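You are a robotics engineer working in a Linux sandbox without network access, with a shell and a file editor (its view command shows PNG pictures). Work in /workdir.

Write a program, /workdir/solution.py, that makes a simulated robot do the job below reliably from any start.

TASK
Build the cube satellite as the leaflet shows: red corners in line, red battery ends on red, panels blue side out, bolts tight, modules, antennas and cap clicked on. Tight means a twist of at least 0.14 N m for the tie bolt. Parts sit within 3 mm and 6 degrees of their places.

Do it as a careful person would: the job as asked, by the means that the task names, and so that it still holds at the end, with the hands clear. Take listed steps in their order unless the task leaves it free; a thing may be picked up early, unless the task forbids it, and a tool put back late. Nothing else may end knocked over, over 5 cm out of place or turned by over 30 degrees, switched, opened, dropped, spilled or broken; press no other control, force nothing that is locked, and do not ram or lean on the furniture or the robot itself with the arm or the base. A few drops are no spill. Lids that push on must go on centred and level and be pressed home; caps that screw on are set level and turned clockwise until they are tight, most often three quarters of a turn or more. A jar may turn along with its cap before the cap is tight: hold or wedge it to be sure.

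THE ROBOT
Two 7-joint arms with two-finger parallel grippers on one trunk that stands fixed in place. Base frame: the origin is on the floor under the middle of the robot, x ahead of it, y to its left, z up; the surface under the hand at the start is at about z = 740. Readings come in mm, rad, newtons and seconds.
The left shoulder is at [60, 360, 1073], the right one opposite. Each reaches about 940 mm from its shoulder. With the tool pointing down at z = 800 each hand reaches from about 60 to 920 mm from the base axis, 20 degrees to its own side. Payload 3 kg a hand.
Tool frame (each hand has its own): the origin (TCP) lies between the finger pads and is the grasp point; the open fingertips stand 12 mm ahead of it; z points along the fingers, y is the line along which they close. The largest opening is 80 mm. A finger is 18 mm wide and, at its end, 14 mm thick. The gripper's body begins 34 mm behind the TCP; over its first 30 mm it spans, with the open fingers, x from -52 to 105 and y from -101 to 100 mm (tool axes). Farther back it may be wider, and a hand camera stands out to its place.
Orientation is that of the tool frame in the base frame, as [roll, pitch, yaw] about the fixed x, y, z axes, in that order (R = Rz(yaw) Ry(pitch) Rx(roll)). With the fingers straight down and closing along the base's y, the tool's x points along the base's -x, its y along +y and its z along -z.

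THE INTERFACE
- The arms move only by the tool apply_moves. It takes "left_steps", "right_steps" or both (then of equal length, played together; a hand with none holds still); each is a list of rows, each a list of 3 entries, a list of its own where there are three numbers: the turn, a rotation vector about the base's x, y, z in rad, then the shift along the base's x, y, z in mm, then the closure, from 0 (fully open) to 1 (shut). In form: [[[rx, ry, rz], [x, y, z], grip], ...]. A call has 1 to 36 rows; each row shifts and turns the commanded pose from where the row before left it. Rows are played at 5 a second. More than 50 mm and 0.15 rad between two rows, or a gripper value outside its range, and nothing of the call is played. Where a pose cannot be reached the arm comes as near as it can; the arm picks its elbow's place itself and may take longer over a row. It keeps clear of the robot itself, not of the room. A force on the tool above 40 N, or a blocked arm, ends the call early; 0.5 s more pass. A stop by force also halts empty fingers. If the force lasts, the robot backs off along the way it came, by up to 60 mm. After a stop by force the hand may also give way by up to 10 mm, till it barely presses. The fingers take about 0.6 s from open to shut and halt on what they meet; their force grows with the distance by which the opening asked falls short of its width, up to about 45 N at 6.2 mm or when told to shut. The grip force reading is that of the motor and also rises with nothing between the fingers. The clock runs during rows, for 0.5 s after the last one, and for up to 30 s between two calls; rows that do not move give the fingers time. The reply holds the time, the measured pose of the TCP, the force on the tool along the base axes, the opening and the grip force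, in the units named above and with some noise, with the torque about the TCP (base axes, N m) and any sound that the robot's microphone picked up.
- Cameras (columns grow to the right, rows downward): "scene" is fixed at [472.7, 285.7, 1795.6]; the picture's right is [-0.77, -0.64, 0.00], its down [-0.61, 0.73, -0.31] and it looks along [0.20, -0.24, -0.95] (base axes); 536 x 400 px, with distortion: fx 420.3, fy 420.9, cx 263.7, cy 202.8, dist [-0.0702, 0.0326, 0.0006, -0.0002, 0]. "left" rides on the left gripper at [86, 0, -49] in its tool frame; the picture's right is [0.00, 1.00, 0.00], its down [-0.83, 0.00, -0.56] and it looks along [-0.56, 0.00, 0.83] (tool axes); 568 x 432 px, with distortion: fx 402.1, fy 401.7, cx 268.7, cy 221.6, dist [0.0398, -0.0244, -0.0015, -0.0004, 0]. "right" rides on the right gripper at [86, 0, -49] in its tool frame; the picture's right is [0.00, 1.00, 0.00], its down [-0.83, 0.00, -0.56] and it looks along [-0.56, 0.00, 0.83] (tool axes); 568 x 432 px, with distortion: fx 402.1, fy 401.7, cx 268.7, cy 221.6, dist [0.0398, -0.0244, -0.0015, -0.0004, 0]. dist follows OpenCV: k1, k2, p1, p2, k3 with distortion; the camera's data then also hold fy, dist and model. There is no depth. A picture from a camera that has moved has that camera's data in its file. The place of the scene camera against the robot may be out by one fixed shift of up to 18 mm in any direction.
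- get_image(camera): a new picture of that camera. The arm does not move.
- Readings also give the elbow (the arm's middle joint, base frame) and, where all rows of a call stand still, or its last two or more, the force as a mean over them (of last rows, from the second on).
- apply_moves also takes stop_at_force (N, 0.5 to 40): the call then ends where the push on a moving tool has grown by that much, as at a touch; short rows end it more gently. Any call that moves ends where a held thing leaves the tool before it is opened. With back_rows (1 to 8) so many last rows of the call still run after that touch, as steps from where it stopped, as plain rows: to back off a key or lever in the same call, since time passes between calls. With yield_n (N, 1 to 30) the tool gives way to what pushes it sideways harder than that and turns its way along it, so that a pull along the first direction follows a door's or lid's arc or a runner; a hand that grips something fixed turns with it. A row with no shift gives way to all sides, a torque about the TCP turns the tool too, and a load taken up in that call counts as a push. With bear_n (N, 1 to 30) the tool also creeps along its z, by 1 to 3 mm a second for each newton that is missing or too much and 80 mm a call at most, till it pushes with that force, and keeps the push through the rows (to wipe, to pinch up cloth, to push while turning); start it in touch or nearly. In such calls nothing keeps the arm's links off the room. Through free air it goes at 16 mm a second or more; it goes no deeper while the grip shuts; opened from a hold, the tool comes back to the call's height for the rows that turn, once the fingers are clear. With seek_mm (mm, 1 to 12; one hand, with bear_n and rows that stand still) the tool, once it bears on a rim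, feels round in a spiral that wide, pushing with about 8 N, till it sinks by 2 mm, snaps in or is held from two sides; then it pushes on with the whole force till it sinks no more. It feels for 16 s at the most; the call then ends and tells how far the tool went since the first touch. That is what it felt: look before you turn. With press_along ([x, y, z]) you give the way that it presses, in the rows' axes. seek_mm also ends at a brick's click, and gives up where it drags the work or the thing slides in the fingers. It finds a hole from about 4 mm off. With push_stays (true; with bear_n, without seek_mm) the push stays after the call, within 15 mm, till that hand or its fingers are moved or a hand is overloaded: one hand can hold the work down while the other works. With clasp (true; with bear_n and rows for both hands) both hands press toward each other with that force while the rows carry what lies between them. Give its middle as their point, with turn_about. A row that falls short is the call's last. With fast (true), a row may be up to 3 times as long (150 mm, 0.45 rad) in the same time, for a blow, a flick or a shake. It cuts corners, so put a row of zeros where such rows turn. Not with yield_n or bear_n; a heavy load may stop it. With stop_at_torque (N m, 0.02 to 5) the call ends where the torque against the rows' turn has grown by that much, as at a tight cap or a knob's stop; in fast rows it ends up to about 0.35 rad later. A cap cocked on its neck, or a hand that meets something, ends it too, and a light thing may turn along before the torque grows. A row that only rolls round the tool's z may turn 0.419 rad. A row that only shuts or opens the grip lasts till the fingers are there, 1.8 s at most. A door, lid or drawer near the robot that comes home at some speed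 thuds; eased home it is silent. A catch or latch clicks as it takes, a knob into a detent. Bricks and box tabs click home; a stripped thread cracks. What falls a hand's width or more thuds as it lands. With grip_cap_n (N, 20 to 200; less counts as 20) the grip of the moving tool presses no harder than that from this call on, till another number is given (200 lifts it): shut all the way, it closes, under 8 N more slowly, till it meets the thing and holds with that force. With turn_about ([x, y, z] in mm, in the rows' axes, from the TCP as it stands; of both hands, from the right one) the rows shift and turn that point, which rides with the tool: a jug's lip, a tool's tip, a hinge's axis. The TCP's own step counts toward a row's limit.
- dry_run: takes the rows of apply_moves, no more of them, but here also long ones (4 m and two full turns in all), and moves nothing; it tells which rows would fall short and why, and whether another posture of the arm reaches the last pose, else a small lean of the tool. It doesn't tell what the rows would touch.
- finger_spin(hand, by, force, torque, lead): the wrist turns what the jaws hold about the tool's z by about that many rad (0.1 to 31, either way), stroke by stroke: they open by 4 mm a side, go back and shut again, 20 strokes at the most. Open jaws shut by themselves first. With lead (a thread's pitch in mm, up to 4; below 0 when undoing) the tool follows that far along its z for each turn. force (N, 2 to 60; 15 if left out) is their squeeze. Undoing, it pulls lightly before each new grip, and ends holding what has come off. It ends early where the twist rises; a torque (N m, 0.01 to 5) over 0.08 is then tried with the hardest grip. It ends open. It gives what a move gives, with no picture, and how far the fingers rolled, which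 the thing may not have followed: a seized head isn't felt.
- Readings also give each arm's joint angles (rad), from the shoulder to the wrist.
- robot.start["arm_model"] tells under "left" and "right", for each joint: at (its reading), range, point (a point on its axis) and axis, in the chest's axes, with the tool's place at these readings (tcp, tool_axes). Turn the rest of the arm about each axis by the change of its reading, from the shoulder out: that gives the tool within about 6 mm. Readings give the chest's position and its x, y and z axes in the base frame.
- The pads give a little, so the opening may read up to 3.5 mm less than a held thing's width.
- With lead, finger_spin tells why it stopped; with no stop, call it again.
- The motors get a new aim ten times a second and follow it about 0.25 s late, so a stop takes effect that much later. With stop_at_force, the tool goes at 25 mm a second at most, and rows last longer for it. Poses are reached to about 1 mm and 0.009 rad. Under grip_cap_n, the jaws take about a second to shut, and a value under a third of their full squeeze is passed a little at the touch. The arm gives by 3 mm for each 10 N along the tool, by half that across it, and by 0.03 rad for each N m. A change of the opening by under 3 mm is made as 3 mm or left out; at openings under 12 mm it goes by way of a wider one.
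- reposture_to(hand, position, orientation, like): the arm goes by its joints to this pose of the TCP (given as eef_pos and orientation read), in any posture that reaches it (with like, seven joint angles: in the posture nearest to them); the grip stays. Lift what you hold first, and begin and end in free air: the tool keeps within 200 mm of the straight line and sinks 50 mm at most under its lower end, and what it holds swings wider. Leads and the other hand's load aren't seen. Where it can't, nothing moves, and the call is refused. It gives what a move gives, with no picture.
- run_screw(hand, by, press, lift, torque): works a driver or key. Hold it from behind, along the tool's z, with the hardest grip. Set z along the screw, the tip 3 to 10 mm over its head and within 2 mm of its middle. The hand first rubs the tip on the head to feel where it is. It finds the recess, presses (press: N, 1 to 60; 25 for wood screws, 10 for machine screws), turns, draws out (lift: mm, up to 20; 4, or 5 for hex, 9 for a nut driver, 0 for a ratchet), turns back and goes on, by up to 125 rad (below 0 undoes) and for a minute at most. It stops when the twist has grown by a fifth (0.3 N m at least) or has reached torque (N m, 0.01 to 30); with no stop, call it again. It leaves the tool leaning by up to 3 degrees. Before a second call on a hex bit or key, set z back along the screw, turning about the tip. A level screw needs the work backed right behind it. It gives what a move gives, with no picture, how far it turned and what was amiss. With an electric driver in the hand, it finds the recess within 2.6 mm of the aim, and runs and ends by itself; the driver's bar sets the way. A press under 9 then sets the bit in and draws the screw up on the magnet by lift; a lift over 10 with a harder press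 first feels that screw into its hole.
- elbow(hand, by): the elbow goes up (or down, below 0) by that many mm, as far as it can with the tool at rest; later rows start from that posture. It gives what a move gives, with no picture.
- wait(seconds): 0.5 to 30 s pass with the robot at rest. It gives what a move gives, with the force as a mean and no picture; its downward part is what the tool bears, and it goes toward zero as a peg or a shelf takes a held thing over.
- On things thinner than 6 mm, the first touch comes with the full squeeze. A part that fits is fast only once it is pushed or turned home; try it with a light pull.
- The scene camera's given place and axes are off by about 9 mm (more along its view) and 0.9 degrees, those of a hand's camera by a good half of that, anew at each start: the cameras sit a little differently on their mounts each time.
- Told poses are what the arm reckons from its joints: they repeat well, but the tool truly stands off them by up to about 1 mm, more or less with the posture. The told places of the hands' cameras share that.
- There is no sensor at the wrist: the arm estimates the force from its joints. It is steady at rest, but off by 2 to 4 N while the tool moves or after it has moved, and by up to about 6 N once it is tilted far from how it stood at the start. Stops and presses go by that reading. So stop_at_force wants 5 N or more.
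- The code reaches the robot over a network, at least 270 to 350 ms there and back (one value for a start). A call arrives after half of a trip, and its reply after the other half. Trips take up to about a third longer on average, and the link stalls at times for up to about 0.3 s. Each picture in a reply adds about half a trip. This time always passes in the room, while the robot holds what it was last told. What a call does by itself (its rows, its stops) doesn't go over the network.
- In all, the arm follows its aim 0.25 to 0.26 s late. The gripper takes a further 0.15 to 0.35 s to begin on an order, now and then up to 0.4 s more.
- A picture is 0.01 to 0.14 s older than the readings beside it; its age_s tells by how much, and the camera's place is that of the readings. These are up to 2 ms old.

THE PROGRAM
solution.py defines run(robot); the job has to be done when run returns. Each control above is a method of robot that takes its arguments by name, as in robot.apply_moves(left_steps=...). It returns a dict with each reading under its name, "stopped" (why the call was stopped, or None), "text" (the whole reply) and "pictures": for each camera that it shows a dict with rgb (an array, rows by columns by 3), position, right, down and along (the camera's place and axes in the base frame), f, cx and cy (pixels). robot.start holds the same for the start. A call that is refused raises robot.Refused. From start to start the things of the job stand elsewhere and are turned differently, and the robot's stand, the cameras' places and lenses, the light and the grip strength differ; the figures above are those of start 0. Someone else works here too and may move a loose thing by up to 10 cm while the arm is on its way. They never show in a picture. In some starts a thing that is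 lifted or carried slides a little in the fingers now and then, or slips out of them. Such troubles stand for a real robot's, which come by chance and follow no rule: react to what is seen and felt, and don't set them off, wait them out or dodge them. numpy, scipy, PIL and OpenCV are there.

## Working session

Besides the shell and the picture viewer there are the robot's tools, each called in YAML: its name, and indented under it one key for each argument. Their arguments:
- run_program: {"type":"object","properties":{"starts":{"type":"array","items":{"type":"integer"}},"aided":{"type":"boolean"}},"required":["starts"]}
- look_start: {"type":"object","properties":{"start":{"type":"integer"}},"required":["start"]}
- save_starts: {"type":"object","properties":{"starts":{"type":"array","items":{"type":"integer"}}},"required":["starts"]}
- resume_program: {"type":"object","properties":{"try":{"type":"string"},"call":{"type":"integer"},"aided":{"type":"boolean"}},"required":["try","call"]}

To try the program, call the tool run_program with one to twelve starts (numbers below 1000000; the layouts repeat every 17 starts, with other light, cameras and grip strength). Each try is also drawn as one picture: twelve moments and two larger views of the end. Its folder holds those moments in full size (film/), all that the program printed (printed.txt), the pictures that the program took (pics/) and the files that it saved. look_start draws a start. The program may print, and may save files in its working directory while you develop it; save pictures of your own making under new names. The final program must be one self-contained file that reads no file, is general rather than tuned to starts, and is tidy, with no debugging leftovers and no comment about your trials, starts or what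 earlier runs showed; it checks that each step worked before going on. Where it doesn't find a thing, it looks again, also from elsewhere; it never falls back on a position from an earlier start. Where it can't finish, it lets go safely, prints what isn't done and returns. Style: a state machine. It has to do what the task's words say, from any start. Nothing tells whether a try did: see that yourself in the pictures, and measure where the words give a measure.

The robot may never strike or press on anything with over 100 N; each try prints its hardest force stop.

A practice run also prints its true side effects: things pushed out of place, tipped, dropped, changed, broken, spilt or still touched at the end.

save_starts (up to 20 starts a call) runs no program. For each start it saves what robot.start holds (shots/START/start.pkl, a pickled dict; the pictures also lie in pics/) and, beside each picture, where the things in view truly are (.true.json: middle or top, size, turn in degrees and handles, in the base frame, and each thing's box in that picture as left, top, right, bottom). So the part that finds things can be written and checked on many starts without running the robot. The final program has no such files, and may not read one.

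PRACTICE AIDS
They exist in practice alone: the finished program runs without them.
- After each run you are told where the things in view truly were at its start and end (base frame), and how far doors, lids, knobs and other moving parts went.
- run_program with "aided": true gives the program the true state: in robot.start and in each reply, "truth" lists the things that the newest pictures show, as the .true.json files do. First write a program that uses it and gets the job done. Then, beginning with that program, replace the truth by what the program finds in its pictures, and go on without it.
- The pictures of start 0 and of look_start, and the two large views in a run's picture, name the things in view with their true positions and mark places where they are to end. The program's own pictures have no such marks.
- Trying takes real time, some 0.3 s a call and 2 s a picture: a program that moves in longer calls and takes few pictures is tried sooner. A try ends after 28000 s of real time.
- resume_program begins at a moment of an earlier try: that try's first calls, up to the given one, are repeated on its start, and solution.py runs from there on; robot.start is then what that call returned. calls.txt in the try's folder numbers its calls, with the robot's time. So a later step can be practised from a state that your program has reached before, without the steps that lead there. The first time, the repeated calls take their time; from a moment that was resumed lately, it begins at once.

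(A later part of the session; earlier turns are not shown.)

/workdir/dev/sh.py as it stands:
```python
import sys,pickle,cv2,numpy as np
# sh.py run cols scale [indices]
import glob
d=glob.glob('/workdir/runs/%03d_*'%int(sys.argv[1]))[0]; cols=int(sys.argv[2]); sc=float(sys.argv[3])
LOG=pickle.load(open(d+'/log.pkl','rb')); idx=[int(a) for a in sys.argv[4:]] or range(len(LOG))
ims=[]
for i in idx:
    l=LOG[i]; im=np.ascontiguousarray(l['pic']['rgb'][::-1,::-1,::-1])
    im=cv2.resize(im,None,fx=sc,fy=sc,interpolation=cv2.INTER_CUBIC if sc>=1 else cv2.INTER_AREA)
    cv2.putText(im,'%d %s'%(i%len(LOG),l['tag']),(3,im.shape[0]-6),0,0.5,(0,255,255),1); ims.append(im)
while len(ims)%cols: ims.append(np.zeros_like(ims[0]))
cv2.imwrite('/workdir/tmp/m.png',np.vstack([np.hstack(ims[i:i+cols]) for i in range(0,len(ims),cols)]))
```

```bash
cd /workdir; cut -c1-330 runs/018_start3/out.txt | grep -v "truth.*\(724.0, 99\|770.0, 53\|730.0, -\)" | grep -v "^\(left\|right\|chest\)"; python3 dev/sh.py 18 6 0.55
```

```text
shut r rt 185 t 211.6 p [819.9, -216.0, 819.1] o [3.142, 0.0, -0.004] F [1.3, 1.9, 0.8] T [-0.1, 0.17, 0.0] gap 70.6 gf 21.5 []
   truth flip held solar panel [820.0, -124.0, 785.0] -90.0 2
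   truth flip held solar panel [820.0, -216.0, 810.0] -90.0 2
turned r rt 197 t 219.0 p [820.3, -215.9, 842.1] o [3.142, -0.004, -3.139] F [0.9, 4.2, 0.8] T [-0.3, 0.19, 0.01] gap 70.6 gf 22.2 []
   truth turned solar panel [820.0, -124.0, 785.0] -90.0 2
   truth turned solar panel [821.0, -216.0, 809.0] 90.0 2
down r rt 202 t 221.2 p [820.4, -216.1, 835.0] o [3.142, -0.004, -3.137] F [0.9, 3.4, 2.4] T [-0.23, 0.19, 0.14] gap 70.6 gf 22.1 ["stopped in row 5 (right hand): the force on the tool changed by as much as was asked; the commanded pose now lies on the row's lin"]
seek r rt 211 t 226.2 p [822.0, -216.0, 819.2] o [-3.135, -0.002, -3.141] F [-0.3, 1.2, 2.9] T [-0.08, 0.06, 0.13] gap 70.6 gf 21.5 ['the right tool went since the first touch: [1.6, 0.0, -15.8]', 'stopped in row 4 (right hand): it sank and bears again, or is held from two sides; the commanded pose is now the measured one']
   truth flipped solar panel [820.0, -124.0, 785.0] -90.0 2
   truth flipped solar panel [823.0, -216.0, 785.0] 90.0 3
slack 116.39017842802116 6.155579688218722 2.7345075014600297
above r rt 223 t 237.0 p [816.6, -216.0, 854.0] o [-3.138, -0.557, 0.002] F [-0.1, -0.2, 0.8] T [0.14, 0.04, 0.04] gap 80.1 gf 0.0 []
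   truth above panel solar panel [820.0, -124.0, 785.0] -90.0 2
   truth above panel solar panel [823.0, -216.0, 785.0] 90.0 3
at r rt 227 t 240.0 p [818.7, -215.8, 815.8] o [-3.14, -0.56, -0.005] F [-0.5, 2.0, 1.9] T [-0.03, 0.11, -0.06] gap 80.1 gf 0.1 []
shut r rt 230 t 241.8 p [818.7, -215.8, 815.6] o [-3.14, -0.56, -0.005] F [-0.5, 2.1, 1.6] T [-0.02, 0.06, -0.06] gap 70.6 gf 21.8 []
lift r rt 233 t 243.6 p [818.5, -216.1, 875.9] o [-3.14, -0.56, -0.005] F [0.8, 1.7, 0.4] T [0.04, 0.02, -0.17] gap 70.6 gf 22.0 []
   truth held far solar panel [820.0, -124.0, 785.0] -90.0 2
   truth held far solar panel [823.0, -216.0, 846.0] 90.0 3
over r rt 239 t 247.4 p [814.2, 100.1, 924.6] o [3.14, -0.56, 0.005] F [-0.3, 2.2, -1.0] T [-0.07, -0.08, 0.02] gap 70.6 gf 21.6 []
   truth over slot far solar panel [820.0, -124.0, 785.0] -90.0 2
   truth over slot far solar panel [819.0, 100.0, 895.0] 90.0 3
try 0 r rt 245 t 251.2 p [814.5, 100.1, 910.6] o [3.14, -0.56, 0.005] F [1.6, -0.3, 1.6] T [0.1, 0.18, 0.19] gap 70.6 gf 22.1 []
   truth entered solar panel [820.0, -124.0, 785.0] -90.0 2
   truth entered solar panel [819.0, 100.0, 881.0] 90.0 3
down r rt 263 t 255.2 p [814.9, 100.0, 862.1] o [3.141, -0.555, 0.0] F [-1.9, -0.1, 2.1] T [0.09, 0.03, -0.04] gap 70.6 gf 21.8 []
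   truth down solar panel [820.0, -124.0, 785.0] -90.0 2
   truth down solar panel [819.0, 100.0, 832.0] 90.0 4
   truth down solar panel [725.0, 99.0, 803.0] -90.0 1
   truth down solar panel [771.0, 53.0, 804.0] 0.0 1
up r rt 282 t 258.7 p [814.8, 100.0, 920.6] o [3.141, -0.555, 0.0] F [2.0, -0.9, 0.2] T [0.27, 0.11, 0.1] gap 80.1 gf 0.1 []
   truth left yellow battery deck [770.0, 100.0, 779.0] -90.0 0
   truth left green computer deck [770.0, 100.0, 807.0] -90.0 0
   truth left blue radio deck [770.0, 100.0, 835.0] -90.0 0
   truth left solar panel [820.0, -124.0, 785.0] -90.0 2
   truth left solar panel [816.0, 100.0, 803.0] 90.0 0
   truth left solar panel [723.0, 99.0, 803.0] -90.0 0
shut r rt 289 t 266.4 p [819.9, -124.5, 819.2] o [3.142, 0.0, -0.004] F [0.2, 2.0, 1.1] T [-0.12, 0.04, 0.15] gap 70.6 gf 22.2 []
   truth flip held solar panel [820.0, -125.0, 810.0] -90.0 2
   truth flip held solar panel [816.0, 100.0, 803.0] 90.0 0
   truth flip held solar panel [723.0, 99.0, 803.0] -90.0 0
turned r rt 301 t 273.8 p [820.4, -124.4, 842.9] o [3.141, 0.002, -3.135] F [0.0, 2.6, 1.8] T [-0.13, 0.0, -0.04] gap 70.6 gf 21.8 []
   truth turned solar panel [821.0, -125.0, 809.0] 91.0 2
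   truth turned solar panel [816.0, 100.0, 803.0] 90.0 0
   truth turned solar panel [723.0, 99.0, 803.0] -90.0 0
down r rt 306 t 276.1 p [820.3, -124.5, 835.0] o [-3.141, 0.002, 3.14] F [0.0, 2.6, 1.7] T [-0.17, 0.07, 0.02] gap 70.6 gf 22.2 ["stopped in row 5 (right hand): the force on the tool changed by as much as was asked; the commanded pose now lies on the row's lin"]
seek r rt 338 t 294.7 p [818.9, -124.6, 817.9] o [3.141, 0.007, -3.103] F [2.1, -2.6, 5.5] T [0.26, -0.1, -0.71] gap 70.6 gf 22.2 ['the right tool went since the first touch: [-2.1, -0.1, -1.7]']
   truth flipped solar panel [819.0, -125.0, 785.0] 90.0 4
   truth flipped solar panel [816.0, 100.0, 803.0] 90.0 0
   truth flipped solar panel [723.0, 99.0, 803.0] -90.0 0
slack 100.751914443533 -0.677786846056847 -3.809079088241333
above r rt 349 t 305.7 p [816.3, -123.9, 854.8] o [-3.138, -0.658, 0.003] F [0.4, 1.3, 0.3] T [0.07, 0.11, -0.14] gap 80.1 gf 0.0 []
   truth above panel solar panel [819.0, -125.0, 785.0] 90.0 4
   truth above panel solar panel [816.0, 100.0, 803.0] 90.0 0
   truth above panel solar panel [723.0, 99.0, 803.0] -90.0 0
at r rt 352 t 308.3 p [818.5, -123.3, 834.5] o [3.138, -0.658, 0.009] F [0.0, 1.8, 0.4] T [0.04, -0.09, -0.08] gap 80.1 gf 0.0 ["stopped in row 4 (right hand): the force on the tool changed by as much as was asked; the commanded pose now lies on the row's lin"]
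shut r rt 354 t 310.6 p [818.3, -123.6, 834.9] o [3.14, -0.658, 0.002] F [3.4, 1.8, 1.3] T [-0.01, 0.1, 0.0] gap 70.0 gf 21.9 []
lift r rt 357 t 312.3 p [817.9, -123.9, 894.1] o [3.14, -0.663, 0.002] F [-0.4, 2.0, 0.9] T [-0.01, 0.03, -0.13] gap 70.0 gf 21.6 []
   truth held left solar panel [819.0, -124.0, 845.0] 90.0 4
   truth held left solar panel [816.0, 100.0, 803.0] 90.0 0
   truth held left solar panel [723.0, 99.0, 803.0] -90.0 0
over r rt 375 t 323.2 p [768.3, 142.8, 925.6] o [3.138, -0.667, 1.573] F [1.5, 1.9, 1.6] T [-0.03, 0.25, 0.26] gap 70.0 gf 22.1 []
   truth over slot left solar panel [768.0, 136.0, 876.0] 180.0 6
   truth over slot left solar panel [816.0, 100.0, 803.0] 90.0 0
   truth over slot left solar panel [723.0, 99.0, 803.0] -90.0 0
try 0 r rt 381 t 327.0 p [769.2, 142.7, 911.0] o [-3.14, -0.661, 1.572] F [-0.1, 1.1, 1.5] T [0.02, 0.14, -0.02] gap 70.0 gf 21.6 []
   truth entered solar panel [769.0, 134.0, 862.0] -180.0 10
   truth entered solar panel [816.0, 100.0, 803.0] 90.0 0
   truth entered solar panel [723.0, 99.0, 803.0] -90.0 0
down r rt 385 t 328.4 p [769.2, 142.8, 911.1] o [-3.14, -0.661, 1.572] F [-0.1, 1.0, 1.6] T [0.04, 0.12, -0.05] gap 70.0 gf 22.4 ['right hand out of reach, approached as far as the arm can: row 1 (row 1: the arm is stretched; short by 4.0 mm and 0.0 rad)']
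   truth down solar panel [769.0, 134.0, 862.0] -180.0 10
   truth down solar panel [816.0, 100.0, 803.0] 90.0 0
   truth down solar panel [723.0, 99.0, 803.0] -90.0 0
up r rt 390 t 332.2 p [768.1, 142.9, 970.8] o [-3.14, -0.661, 1.572] F [1.4, 1.5, 0.9] T [0.09, 0.12, -0.06] gap 79.8 gf 0.0 []
   truth left yellow battery deck [770.0, 100.0, 779.0] -90.0 0
   truth left green computer deck [770.0, 100.0, 807.0] -90.0 0
   truth left blue radio deck [770.0, 100.0, 835.0] -90.0 0
   truth left solar panel [769.0, 140.0, 857.0] 179.0 31
   truth left solar panel [816.0, 100.0, 803.0] 90.0 0
   truth left solar panel [723.0, 99.0, 803.0] -90.0 0
where top [801.0, 467.0, 751.0] -106.0
shut l rt 404 t 346.5 p [801.1, 466.6, 760.1] o [3.136, -0.002, 2.868] F [0.8, 0.9, 0.1] T [0.15, 0.28, -0.09] gap 23.5 gf 21.9 []
   truth held top top plate [800.0, 466.0, 820.0] -106.0 0
over l rt 416 t 352.1 p [769.2, 100.3, 875.1] o [-3.135, 0.004, 3.133] F [-0.5, 0.4, -2.8] T [0.19, 0.13, -0.1] gap 23.5 gf 22.0 []
   truth over jig top plate [769.0, 100.0, 866.0] -90.0 1
down l rt 425 t 354.1 p [770.1, 100.1, 873.8] o [-3.142, 0.007, 3.14] F [-1.0, 1.4, -0.3] T [0.01, -0.09, -0.09] gap 23.8 gf 21.7 ["stopped in row 4 (left hand): the force on the tool changed by as much as was asked; the commanded pose now lies on the row's line"]
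   truth top placed top plate [770.0, 101.0, 861.0] -91.0 5
slack 8.50323532953098 8.346415229527906
shut l rt 443 t 365.0 p [733.5, -169.9, 920.1] o [-3.11, 0.337, 2.553] F [4.3, 4.8, 1.3] T [-0.39, 0.63, -0.27] gap 0.0 gf 17.4 []
lift l rt 444 t 366.6 p [733.4, -170.7, 991.6] o [-3.133, 0.337, 2.546] F [4.4, 3.7, -3.4] T [-0.01, 0.15, -0.31] gap 0.0 gf 17.1 ['left hand out of reach, approached as far as the arm can: row 4 (row 4: the arm would meet the other arm; short by 4.0 mm and 0.0 ']
over l rt 447 t 369.2 p [811.8, 55.9, 967.6] o [3.142, 0.351, 2.532] F [2.4, -0.4, -1.5] T [0.07, 0.24, -0.25] gap 0.0 gf 16.8 []
enter l rt 451 t 372.1 p [813.0, 57.3, 954.3] o [3.142, 0.351, 2.532] F [2.2, -0.8, -1.1] T [0.1, 0.26, -0.18] gap 0.0 gf 17.4 []
down l rt 459 t 376.8 p [813.9, 56.8, 870.2] o [3.142, 0.351, 2.532] F [1.7, -0.1, 1.6] T [0.1, 0.07, -0.2] gap 0.0 gf 17.5 ["stopped in row 19 (left hand): the force on the tool changed by as much as was asked; the commanded pose now lies on the row's lin"]
at head l rt 493 t 385.1 p [813.2, 56.7, 876.2] o [3.137, 0.045, 3.14] F [0.8, -0.2, -0.1] T [0.13, 0.25, -0.05] gap 30.0 gf 0.0 ["stopped in row 3 (left hand): the force on the tool changed by as much as was asked; the commanded pose now lies on the row's line"]
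spin l rt 503 t 387.7 p [813.2, 57.0, 875.9] o [3.138, 0.045, 3.141] F [-0.2, -1.0, -1.0] T [0.18, 0.17, -0.08] gap 0.0 gf 17.5 ['fingers rolled: 0.0', 'strokes: 0', 'stopped: the jaws are shut, and hold nothing']
mean force: [-0.07, 0.77, 0.62]
fingers rolled: 0.0
strokes: 0
stopped: the jaws are shut, and hold nothing
slack 21.411727221604338 14.585776465334675
shut l rt 512 t 396.3 p [730.5, -50.4, 854.6] o [-3.138, -0.002, 2.527] F [-2.2, 0.8, -0.6] T [0.14, -0.16, -0.14] gap 19.0 gf 22.0 []
lift l rt 515 t 398.5 p [730.4, -50.0, 970.3] o [-3.138, -0.002, 2.527] F [0.3, 0.1, -2.8] T [0.14, 0.01, -0.16] gap 19.0 gf 22.3 []
over l rt 520 t 401.0 p [726.8, 142.9, 965.8] o [-3.142, 0.002, 2.534] F [0.7, -0.7, 0.8] T [0.19, 0.24, -0.09] gap 19.0 gf 22.6 []
enter l rt 526 t 403.6 p [727.0, 142.9, 956.3] o [3.14, 0.002, 2.526] F [-1.1, 0.1, 2.8] T [0.1, 0.15, -0.02] gap 19.0 gf 22.3 []
down l rt 532 t 404.9 p [727.0, 142.9, 955.2] o [3.14, 0.0, 2.526] F [-1.3, -0.4, -1.5] T [0.19, 0.04, -0.05] gap 19.0 gf 22.1 ["stopped in row 2 (left hand): the force on the tool changed by as much as was asked; the commanded pose now lies on the row's line"]
   truth bolt left tie bolt [727.0, 143.0, 817.0] -91.0 0
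at head l rt 543 t 413.1 p [727.1, 143.1, 874.3] o [-3.138, 0.045, 3.142] F [0.5, -1.3, 0.3] T [0.19, 0.3, -0.15] gap 30.2 gf 0.1 []
spin l rt 614 t 475.4 p [727.2, 142.8, 873.8] o [-3.11, -0.024, -1.047] F [0.2, 0.5, -3.0] T [0.1, 0.28, -0.09] gap 30.0 gf 0.0 ['fingers rolled: 19.897', 'strokes: 7']
fingers rolled: 19.897
strokes: 7
   truth spun tie bolt [727.0, 143.0, 814.0] -160.0 0
spin l rt 710 t 553.5 p [726.4, 142.5, 873.3] o [3.103, -0.033, 0.901] F [0.0, 0.9, -0.3] T [-0.03, 0.19, -0.21] gap 30.8 gf 0.2 ['fingers rolled: 17.593', 'strokes: 8', 'stopped: the twist at the wrist rose to the torque asked for']
.41, 0.9, 3.03]
fingers rolled: 17.593
strokes: 8
stopped: the twist at the wrist rose to the torque asked for
   truth spun tie bolt [727.0, 143.0, 812.0] -91.0 0
```

View /workdir/tmp/m.png

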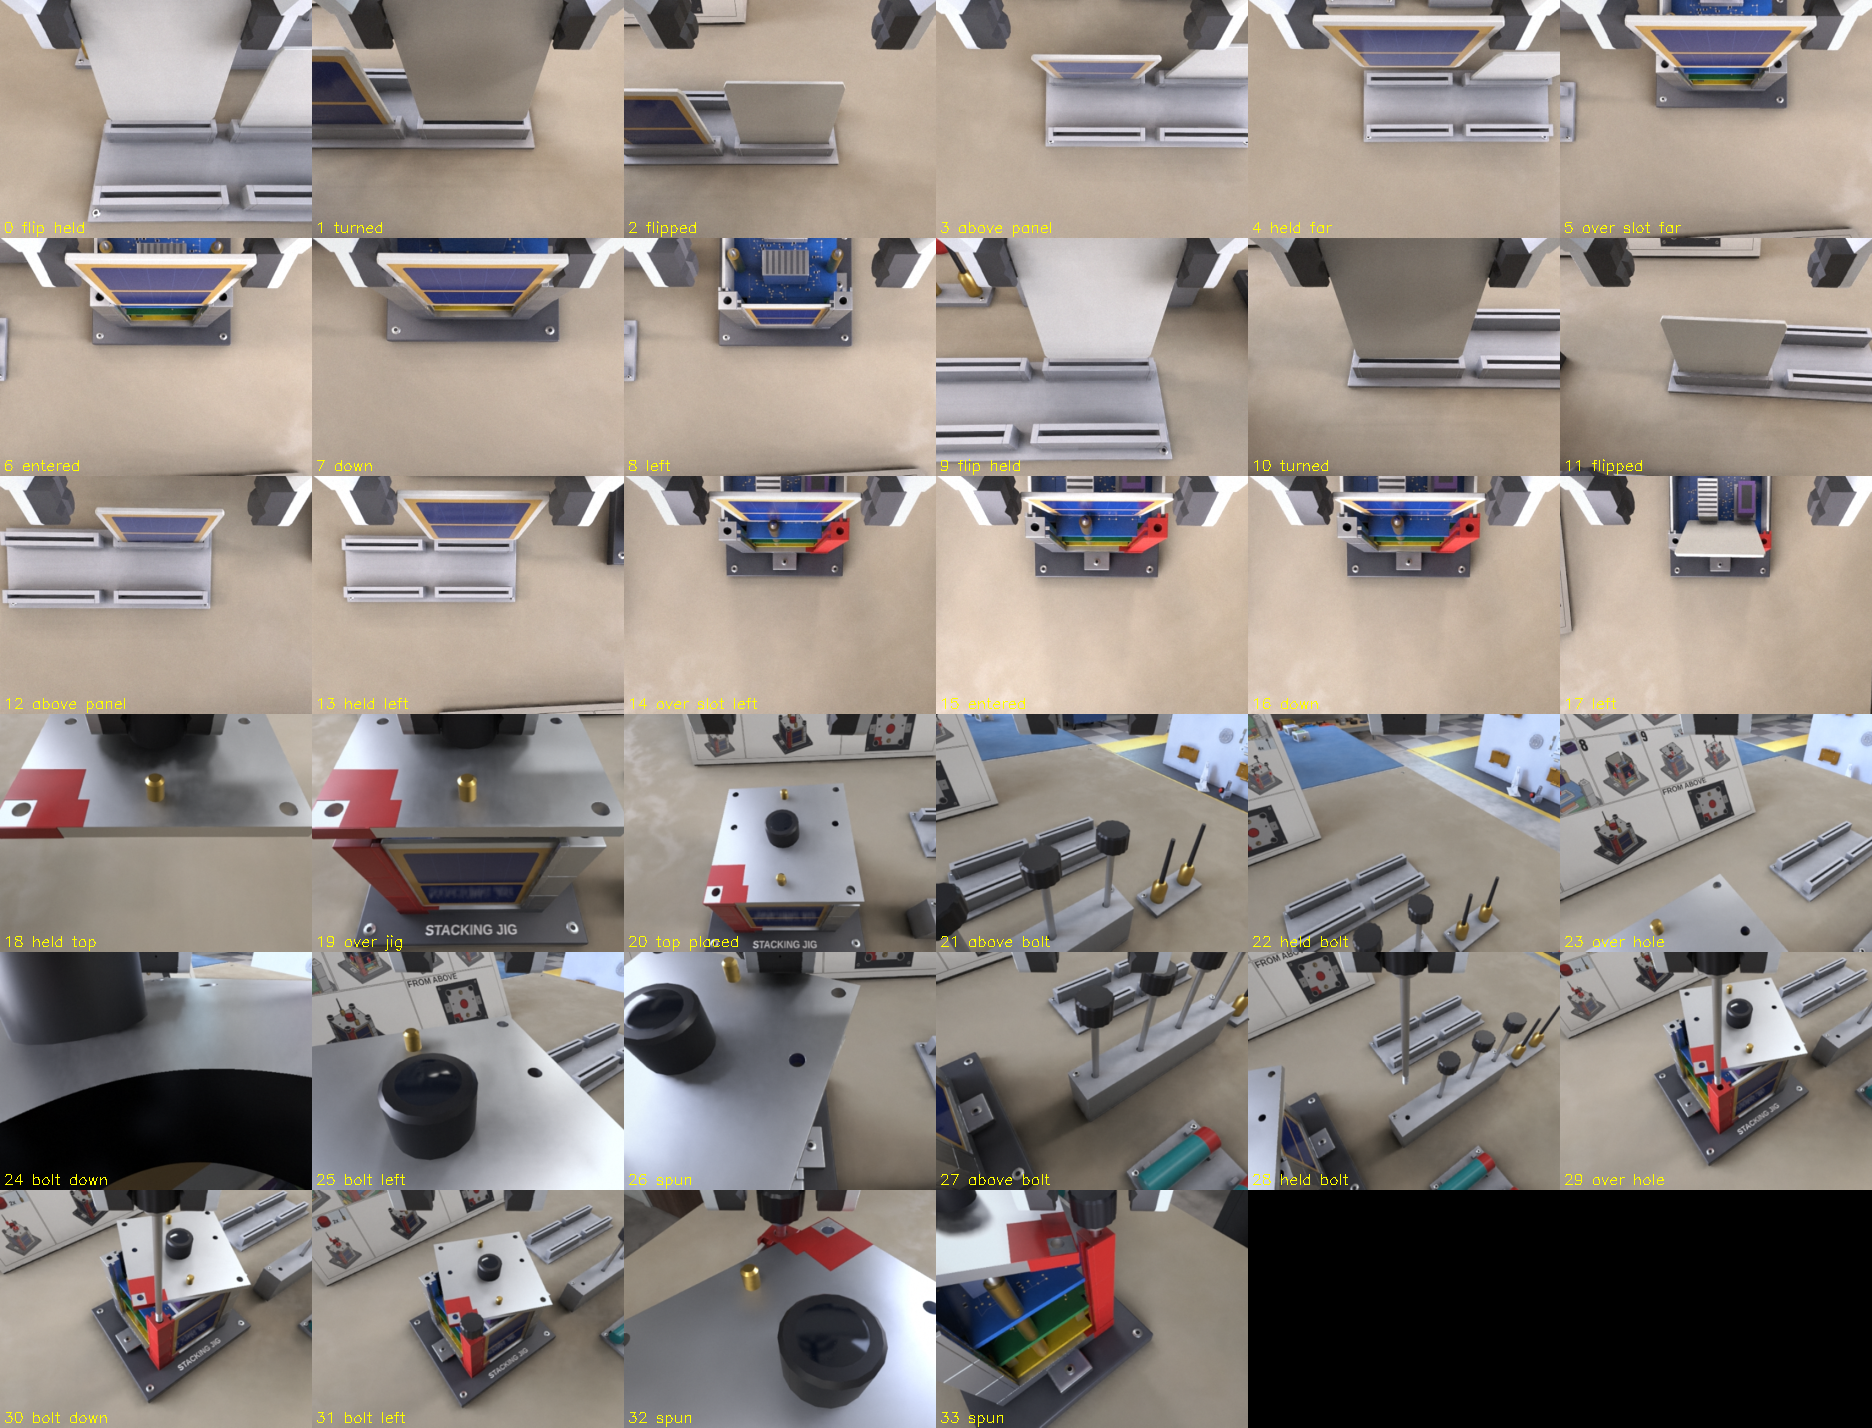

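```bash
cd /workdir && ls && ls dev runs && cat dev/arm0.py
```

```text
dev
pics
runs
shots
solution.py
start0
tmp
dev:
arm0.py
ba1.py
base.py
cam.py
e1.py
e2.py
e3.py
e4.py
g0.py
g1.py
g2.py
g3.py
he_left.npy
he_right.npy
log.py
mont.py
sh.py
vis0.py
x1.py
x2.py
x3.py
x4.py
x5.py
x6.py
x7.py

runs:
002_start1
003_start0
004_start0
005_start0
006_start0
007_start0
008_start0
009_start0
010_start0
011_start0
012_start0
012_start1
012_start2
012_start3
012_start4
012_start5
013_start0
013_start1
013_start2
013_start3
013_start4
013_start5
013_start6
013_start7
014_start0
014_start1
014_start2
014_start4
015_start0
015_start1
015_start2
015_start4
016_start3
017_start3
018_start3
import pickle, time
import numpy as np, cv2
from scipy.spatial.transform import Rotation

UP = np.array([0.0, 0.0, 1.0])
DOWN = np.diag([-1.0, 1.0, -1.0])
SHOULDER = {'left': np.array([60.0, 360, 1073]), 'right': np.array([60.0, -360, 1073])}
CAM = np.array([86.0, 0, -49]); ALONG = np.array([-0.5624, 0, 0.8269])
norm = np.linalg.norm
def rot(v): return Rotation.from_rotvec(v).as_matrix()
def rotvec(R): return Rotation.from_matrix(R).as_rotvec()
def pose(p=(0, 0, 0), R=np.eye(3)):
    T = np.eye(4); T[:3, :3] = R; T[:3, 3] = p; return T
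def flat(x, y, z, deg=0.0): return pose((x, y, z), rot(UP * np.radians(deg)))
def shifted(T, d):
    return pose(T[:3, 3] + d, T[:3, :3])
def hand(p, yaw=0.0, pitch=0.0, roll=0.0):
    return pose(p, rot(UP * np.radians(yaw)) @ rot([np.radians(roll), 0, 0]) @ rot([0, np.radians(pitch), 0]) @ DOWN)
inv = np.linalg.inv

class Arm:
    def __init__(s, robot, name):
        s.robot, s.name = robot, name
        s.read(robot.start)
        s.grip = 0.0 if s.reply[name + '_gripper_force'] < 3 else 1.0
        if s.grip == 0: s.grip = float(np.clip(1 - s.gap / 80, 0, 1))
    def read(s, r):
        s.reply = r
        s.T = pose(r[s.name + '_eef_pos'], Rotation.from_euler('xyz', r[s.name + '_orientation']).as_matrix())
        s.gap = r[s.name + '_finger_gap']; s.force = np.array(r[s.name + '_contact_force'])
        return r
    @property
    def p(s): return s.T[:3, 3].copy()
    def split(s, T):
        z = T[:3, 2]; axis = np.cross(-UP, z)
        lean = axis / max(norm(axis), 1e-9) * np.arctan2(norm(axis), -z[2])
        U = rot(-lean) @ T[:3, :3] @ DOWN
        d = T[:3, 3] - 207 * z - SHOULDER[s.name]
        mid = np.arctan2(d[1], d[0]) + (-0.785 if s.name == 'left' else 0.785)
        return mid + (np.arctan2(U[1, 0], U[0, 0]) - mid + np.pi) % (2 * np.pi) - np.pi, lean
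    def slack(s, T):
        z = T[:3, 2]; A = T[:3, 3] - 207 * z - SHOULDER[s.name]; a = A @ z
        return 719 - np.hypot(a, norm(A - a * z) - 88)
    def rows(s, A, B, step=45.0):
        (ya, la), (yb, lb) = s.split(A), s.split(B)
        d = B[:3, 3] - A[:3, 3]
        n = int(max(1, np.ceil(norm(d) / step), np.ceil((abs(yb - ya) + norm(lb - la)) / 0.14)))
        Rs = [rot(la + (lb - la) * f) @ rot(UP * (ya + (yb - ya) * f)) for f in np.linspace(0, 1, n + 1)]
        return [[rotvec(b @ a.T).tolist(), (d / n).tolist(), s.grip] for a, b in zip(Rs, Rs[1:])]
    def still(s, n): return [[[0, 0, 0], [0, 0, 0], s.grip]] * n
    def play(s, rows, **kw):
        for i in range(0, len(rows), 36):
            r = s.read(s.robot.apply_moves(**{s.name + '_steps': rows[i:i + 36]}, **kw))
            if r['stopped']: break
        return r
    def go(s, *way, step=45.0, rest=1, gap=None, **kw):
        if gap is not None: s.grip = 1 - gap / 80
        rows = []
        for A, B in zip((s.T,) + way, way): rows += s.rows(A, B, step)
        return s.play(rows + s.still(rest), **kw)
    def jaws(s, gap, **kw):
        s.grip = 1 - gap / 80
        return s.play(s.still(3), **kw)
    def exact(s, T, tol=0.35, n=5):
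        for i in range(n):
            if norm(s.p - T[:3, 3]) < tol: break
            s.go(T)
    def over(s, T, z, **kw):
        a = s.T.copy(); a[2, 3] = max(z, a[2, 3]); b = T.copy(); b[2, 3] = max(z, b[2, 3])
        return s.go(a, b, T, **kw)

LOG = []; T00 = time.time()
OUT = open('out.txt', 'w')
np.set_printoptions(precision=2, suppress=True, linewidth=200)
def P(*a): print(*a, file=OUT, flush=True)
def S(A, tag):
    r = A.reply; n = A.name
    P(tag, n[0], "rt %.0f" % (time.time() - T00), "t", r["time"], 'p', r[n+'_eef_pos'], 'o', r[n+'_orientation'], 'F', r[n+'_contact_force'], 'T', r[n+'_ft_torque'], 'gap', r[n+'_finger_gap'], 'gf', r[n+'_gripper_force'], [l[:130] for l in r['text'].split('\n') if not l.startswith(('left_', 'right_', 'time', 'chest')) and 'joints allow' not in l])
def snap(A, tag, *names):
    r = A.robot.get_image(camera=A.name)
    LOG.append(dict(tag=tag, hand=A.name, pic=r['pictures'][A.name], T=A.T.copy(), gap=A.gap, truth=r.get('truth')))
    pickle.dump(LOG, open('log.pkl', 'wb'))
    t = r.get('truth') or []
    if isinstance(t, dict): t = t.get('things', [])
    for th in t:
        if any(n in th['name'] for n in names): P('   truth', tag, th['name'], th.get('centre'), th.get('yaw'), th.get('tilt'))
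def eye(target, dist, yaw=0, pitch=0, roll=0):
    T = hand((0, 0, 0), yaw, pitch, roll); T[:3, 3] = np.array(target, float) - T[:3, :3] @ (CAM + ALONG * dist); return T
JIG = flat(770, 100, 762)
def things(r):
    t = r.get('truth') or []
    return t.get('things', []) if isinstance(t, dict) else t
def find(r, name, near=(0, 0, 0)):
    l = [t for t in things(r) if name in t['name']]
    return min(l, key=lambda t: norm(np.subtract(t['centre'], near))) if l else None
def where(A, name, near, yaw=0):
    A.over(eye(near, 220, yaw, 5), 900)
    t = find(A.robot.get_image(camera=A.name), name, near)
    P('where', name, t['centre'], t['yaw'])
    return flat(*t['centre'][:2], 740, t['yaw'] + 90)
```

```bash
cd /workdir && cat dev/x5.py dev/x6.py dev/x7.py
```

```text
def deck(L, name, near, G, gap, z):
    Y = where(L, name, near)
    L.over(shifted(Y @ G, UP * 40), 880, gap=gap)
    L.go(Y @ G, step=15, stop_at_force=8); S(L, 'at')
    L.jaws(0); S(L, 'shut')
    L.go(shifted(L.T, UP * 70), step=20); snap(L, 'held ' + name, name)
    D = JIG @ flat(0, 0, z)
    L.over(shifted(D @ G, UP * 9), 800 + z + 10); S(L, 'over'); snap(L, 'over jig', name)
    L.go(shifted(D @ G, -UP * 3), step=2, stop_at_force=6); S(L, 'down')
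    L.jaws(gap); L.go(shifted(L.T, UP * 80)); snap(L, name + ' placed', name)
    L.go(hand((600, 350, 950)))
def module(R, name, near, z, lean):
    M = where(R, name, near)
    G = hand((0, 0, 19), 0, -lean)
    R.over(shifted(M @ G, UP * 40), 880, gap=50); S(R, 'above')
    R.go(M @ G, step=15, stop_at_force=8); S(R, 'at')
    R.jaws(0); S(R, 'shut')
    R.go(shifted(R.T, UP * 60), step=20); S(R, 'lift'); snap(R, 'held', name)
    D = JIG @ flat(-26, 0, z + 2)
    P('slack', R.slack(D @ G))
    R.over(shifted(D @ G, UP * 12), 890); S(R, 'over'); snap(R, 'over socket', name)
    R.go(shifted(D @ G, -UP * 6), step=2, stop_at_force=6); S(R, 'down'); snap(R, 'touch', name)
    R.play(R.still(4), bear_n=20, seek_mm=4, press_along=[0, 0, -1]); S(R, 'seek'); snap(R, 'pushed', name)
    R.jaws(42); R.go(shifted(R.T, UP * 60)); snap(R, 'left', name)
    R.go(hand((600, -200, 950)))
def run(robot):
    L = Arm(robot, 'left'); R = Arm(robot, 'right')
    deck(L, 'yellow', (619, 250, 750), hand((0, 0, 18), -90), 30, 0)
    deck(L, 'green', (643, 448, 750), hand((12, 0, 22), -90), 32, 28)
    module(R, 'orange', (654, -171, 750), 28, 15)
    deck(L, 'blue', (790, 290, 750), hand((12, 0, 22), 0, -15), 40, 56)
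    module(R, 'purple', (598, -179, 750), 56, 22)
def lowest(lean):
    a = np.radians(lean); return np.array([12 * np.sin(a) - 9 * np.cos(a), 0, -12 * np.cos(a) - 9 * np.sin(a)])
def panel(R, c, lean, D, tag):
    G = hand((-3.5 * np.sin(np.radians(lean)), 0, 41.5 - 12), 180, lean)
    Pn = flat(*c)
    P('slack', R.slack(Pn @ G), R.slack(shifted(D @ G, UP * 95)), R.slack(shifted(D @ G, UP * 30)))
    R.over(shifted(Pn @ G, UP * 40), 930, gap=80); S(R, 'above'); snap(R, 'above panel', 'panel')
    R.go(Pn @ G, step=12, stop_at_force=8); S(R, 'at')
    R.jaws(0); S(R, 'shut')
    R.go(shifted(R.T, UP * 60), step=15); S(R, 'lift'); snap(R, 'held ' + tag, 'panel')
    R.over(shifted(D @ G, UP * 92), 935); S(R, 'over'); snap(R, 'over slot ' + tag, 'panel')
    t = find(R.reply if things(R.reply) else R.robot.get_image(camera='right'), 'panel', R.p)
    for off in (0, 0.8, -0.8, 1.6, -1.6, 2.4, -2.4):
        T = D @ flat(off, 0, 0) @ G
        R.go(shifted(T, UP * 88)); R.go(shifted(T, UP * 78), step=2, stop_at_force=5); S(R, 'try %g' % off)
        if not R.reply['stopped']: break
        if off == 0: snap(R, 'blocked', 'panel')
    else: return False
    snap(R, 'entered', 'panel')
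    R.go(shifted(T, UP * 28), step=4, stop_at_force=7); S(R, 'down'); snap(R, 'down', 'panel')
    R.jaws(80); R.go(shifted(R.T, UP * 60)); S(R, 'up'); snap(R, 'left', 'panel', 'deck')
    return True
def run(robot):
    L = Arm(robot, 'left'); R = Arm(robot, 'right')
    R.jaws(42); R.go(shifted(R.T, UP * 30)); S(R, 'up')
    T = hand(np.array([744, 100, 850]) - lowest(12), 0, -12)
    R.go(T, gap=0, rest=4); S(R, 'over'); snap(R, 'to push', 'purple')
    R.go(shifted(T, -UP * 20), step=2, stop_at_force=28); S(R, 'push'); snap(R, 'pushed', 'purple', 'deck')
    R.go(shifted(R.T, UP * 60))
    if panel(R, (868, -124, 785.5), 20, JIG @ flat(-46.4, 0, 41.5), 'near'):
        panel(R, (870, -216, 785.5), 30, JIG @ flat(0, -46.4, 41.5, 90), 'right')
def lowest(lean):
    a = np.radians(lean); return np.array([12 * np.sin(a) - 9 * np.cos(a), 0, -12 * np.cos(a) - 9 * np.sin(a)])
def panel(R, c, lean, D, tag):
    G = hand((-3.5 * np.sin(np.radians(lean)), 0, 41.5 - 12), 180, lean)
    Pn = flat(*c)
    P('slack', R.slack(Pn @ G), R.slack(shifted(D @ G, UP * 95)), R.slack(shifted(D @ G, UP * 30)))
    R.over(shifted(Pn @ G, UP * 40), 930, gap=80); S(R, 'above'); snap(R, 'above panel', 'panel')
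    R.go(Pn @ G, step=12, stop_at_force=8); S(R, 'at')
    R.jaws(0); S(R, 'shut')
    R.go(shifted(R.T, UP * 60), step=15); S(R, 'lift'); snap(R, 'held ' + tag, 'panel')
    R.over(shifted(D @ G, UP * 92), 935); S(R, 'over'); snap(R, 'over slot ' + tag, 'panel')
    t = find(R.reply if things(R.reply) else R.robot.get_image(camera='right'), 'panel', R.p)
    for off in (0, 0.8, -0.8, 1.6, -1.6, 2.4, -2.4):
        T = D @ flat(off, 0, 0) @ G
        R.go(shifted(T, UP * 88)); R.go(shifted(T, UP * 78), step=2, stop_at_force=5); S(R, 'try %g' % off)
        if not R.reply['stopped']: break
        if off == 0: snap(R, 'blocked', 'panel')
    else: return False
    snap(R, 'entered', 'panel')
    R.go(shifted(T, UP * 28), step=4, stop_at_force=7); S(R, 'down'); snap(R, 'down', 'panel')
    R.jaws(80); R.go(shifted(R.T, UP * 60)); S(R, 'up'); snap(R, 'left', 'panel', 'deck')
    return True

def flip(R, c):
    G = hand((0, 0, 41.5 - 8), 180)
    Pn = flat(*c)
    R.over(shifted(Pn @ G, UP * 40), 930, gap=80)
    R.go(Pn @ G, step=12, stop_at_force=8); R.jaws(0); S(R, 'shut')
    R.go(shifted(R.T, UP * 25), step=15); snap(R, 'flip held', 'panel')
    T = Pn @ hand((0, 0, 41.5 - 8), 0)
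    R.go(shifted(T, UP * 22)); S(R, 'turned'); snap(R, 'turned', 'panel')
    R.go(shifted(T, -UP * 2), step=3, stop_at_force=6); S(R, 'down')
    if R.p[2] > T[2, 3] + 5:
        R.play(R.still(4), bear_n=6, seek_mm=4); S(R, 'seek')
    R.jaws(80); R.go(shifted(R.T, UP * 50)); snap(R, 'flipped', 'panel')
def bolt(L, y, hole, lean):
    B = flat(730, y, 849.5)
    G = hand((0, 0, 5), -35, -lean)
    P('slack', L.slack(B @ G), L.slack(shifted(B @ G, UP * 110)))
    L.over(shifted(B @ G, UP * 30), 920, gap=30); snap(L, 'above bolt')
    L.go(B @ G, step=12, stop_at_force=8); L.jaws(0); S(L, 'shut')
    L.go(shifted(L.T, UP * 115), step=20); S(L, 'lift'); snap(L, 'held bolt')
    D = JIG @ flat(*hole, 90 + 105.5)
    L.go(shifted(D @ G, UP * 4)); S(L, 'over'); snap(L, 'over hole')
    L.go(shifted(D @ G, -UP * 8), step=2, stop_at_force=5); S(L, 'enter')
    if L.reply['stopped']:
        L.play(L.still(4), bear_n=5, seek_mm=4, press_along=[0, 0, -1]); S(L, 'seek')
    L.go(shifted(L.T, -UP * 95), step=5, stop_at_force=7); S(L, 'down'); snap(L, 'bolt down')
    L.jaws(30); L.go(shifted(L.T, UP * 30)); snap(L, 'bolt left', 'bolt')
    t = find(L.robot.get_image(camera='left'), 'bolt', D[:3, 3])
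    H = hand((*D[:2, 3], t['centre'][2] + 56 + 1), 0, -2.5)
    L.go(shifted(H, UP * 25)); L.go(H, step=10, stop_at_force=8); S(L, 'at head')
    for i in range(3):
        L.read(L.robot.finger_spin(hand='left', by=20, force=15, torque=0.2, lead=1.0)); S(L, 'spin'); P(L.reply['text'][-400:]); snap(L, 'spun', 'bolt')
        if L.reply['stopped']: break
    L.grip = 1 - L.gap / 80
    L.go(shifted(L.T, UP * 40))
def run(robot):
    L = Arm(robot, 'left'); R = Arm(robot, 'right')
    flip(R, (820, -216, 785.5))
    panel(R, (820, -216, 785.5), 32, JIG @ flat(46.4, 0, 41.5), 'far')
    flip(R, (820, -124, 785.5))
    panel(R, (820, -124, 785.5), 38, JIG @ flat(0, 46.4, 41.5, 90), 'left')
    R.over(hand((600, -250, 950)), 950)
    Y = where(L, 'top', (801, 467, 750))
    G = hand((0, 0, 19.5))
    L.over(shifted(Y @ G, UP * 40), 880, gap=40)
    L.go(Y @ G, step=15, stop_at_force=8); L.jaws(0); S(L, 'shut')
    L.go(shifted(L.T, UP * 70), step=20); snap(L, 'held top', 'top')
    D = JIG @ flat(0, 0, 84)
    L.over(shifted(D @ G, UP * 9), 890); S(L, 'over'); snap(L, 'over jig', 'top')
    L.go(shifted(D @ G, -UP * 3), step=2, stop_at_force=6); S(L, 'down')
    L.jaws(40); L.go(shifted(L.T, UP * 80)); snap(L, 'top placed', 'top')
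    bolt(L, -182, (43, -43), 20)
    bolt(L, -50, (-43, 43), 0)
```

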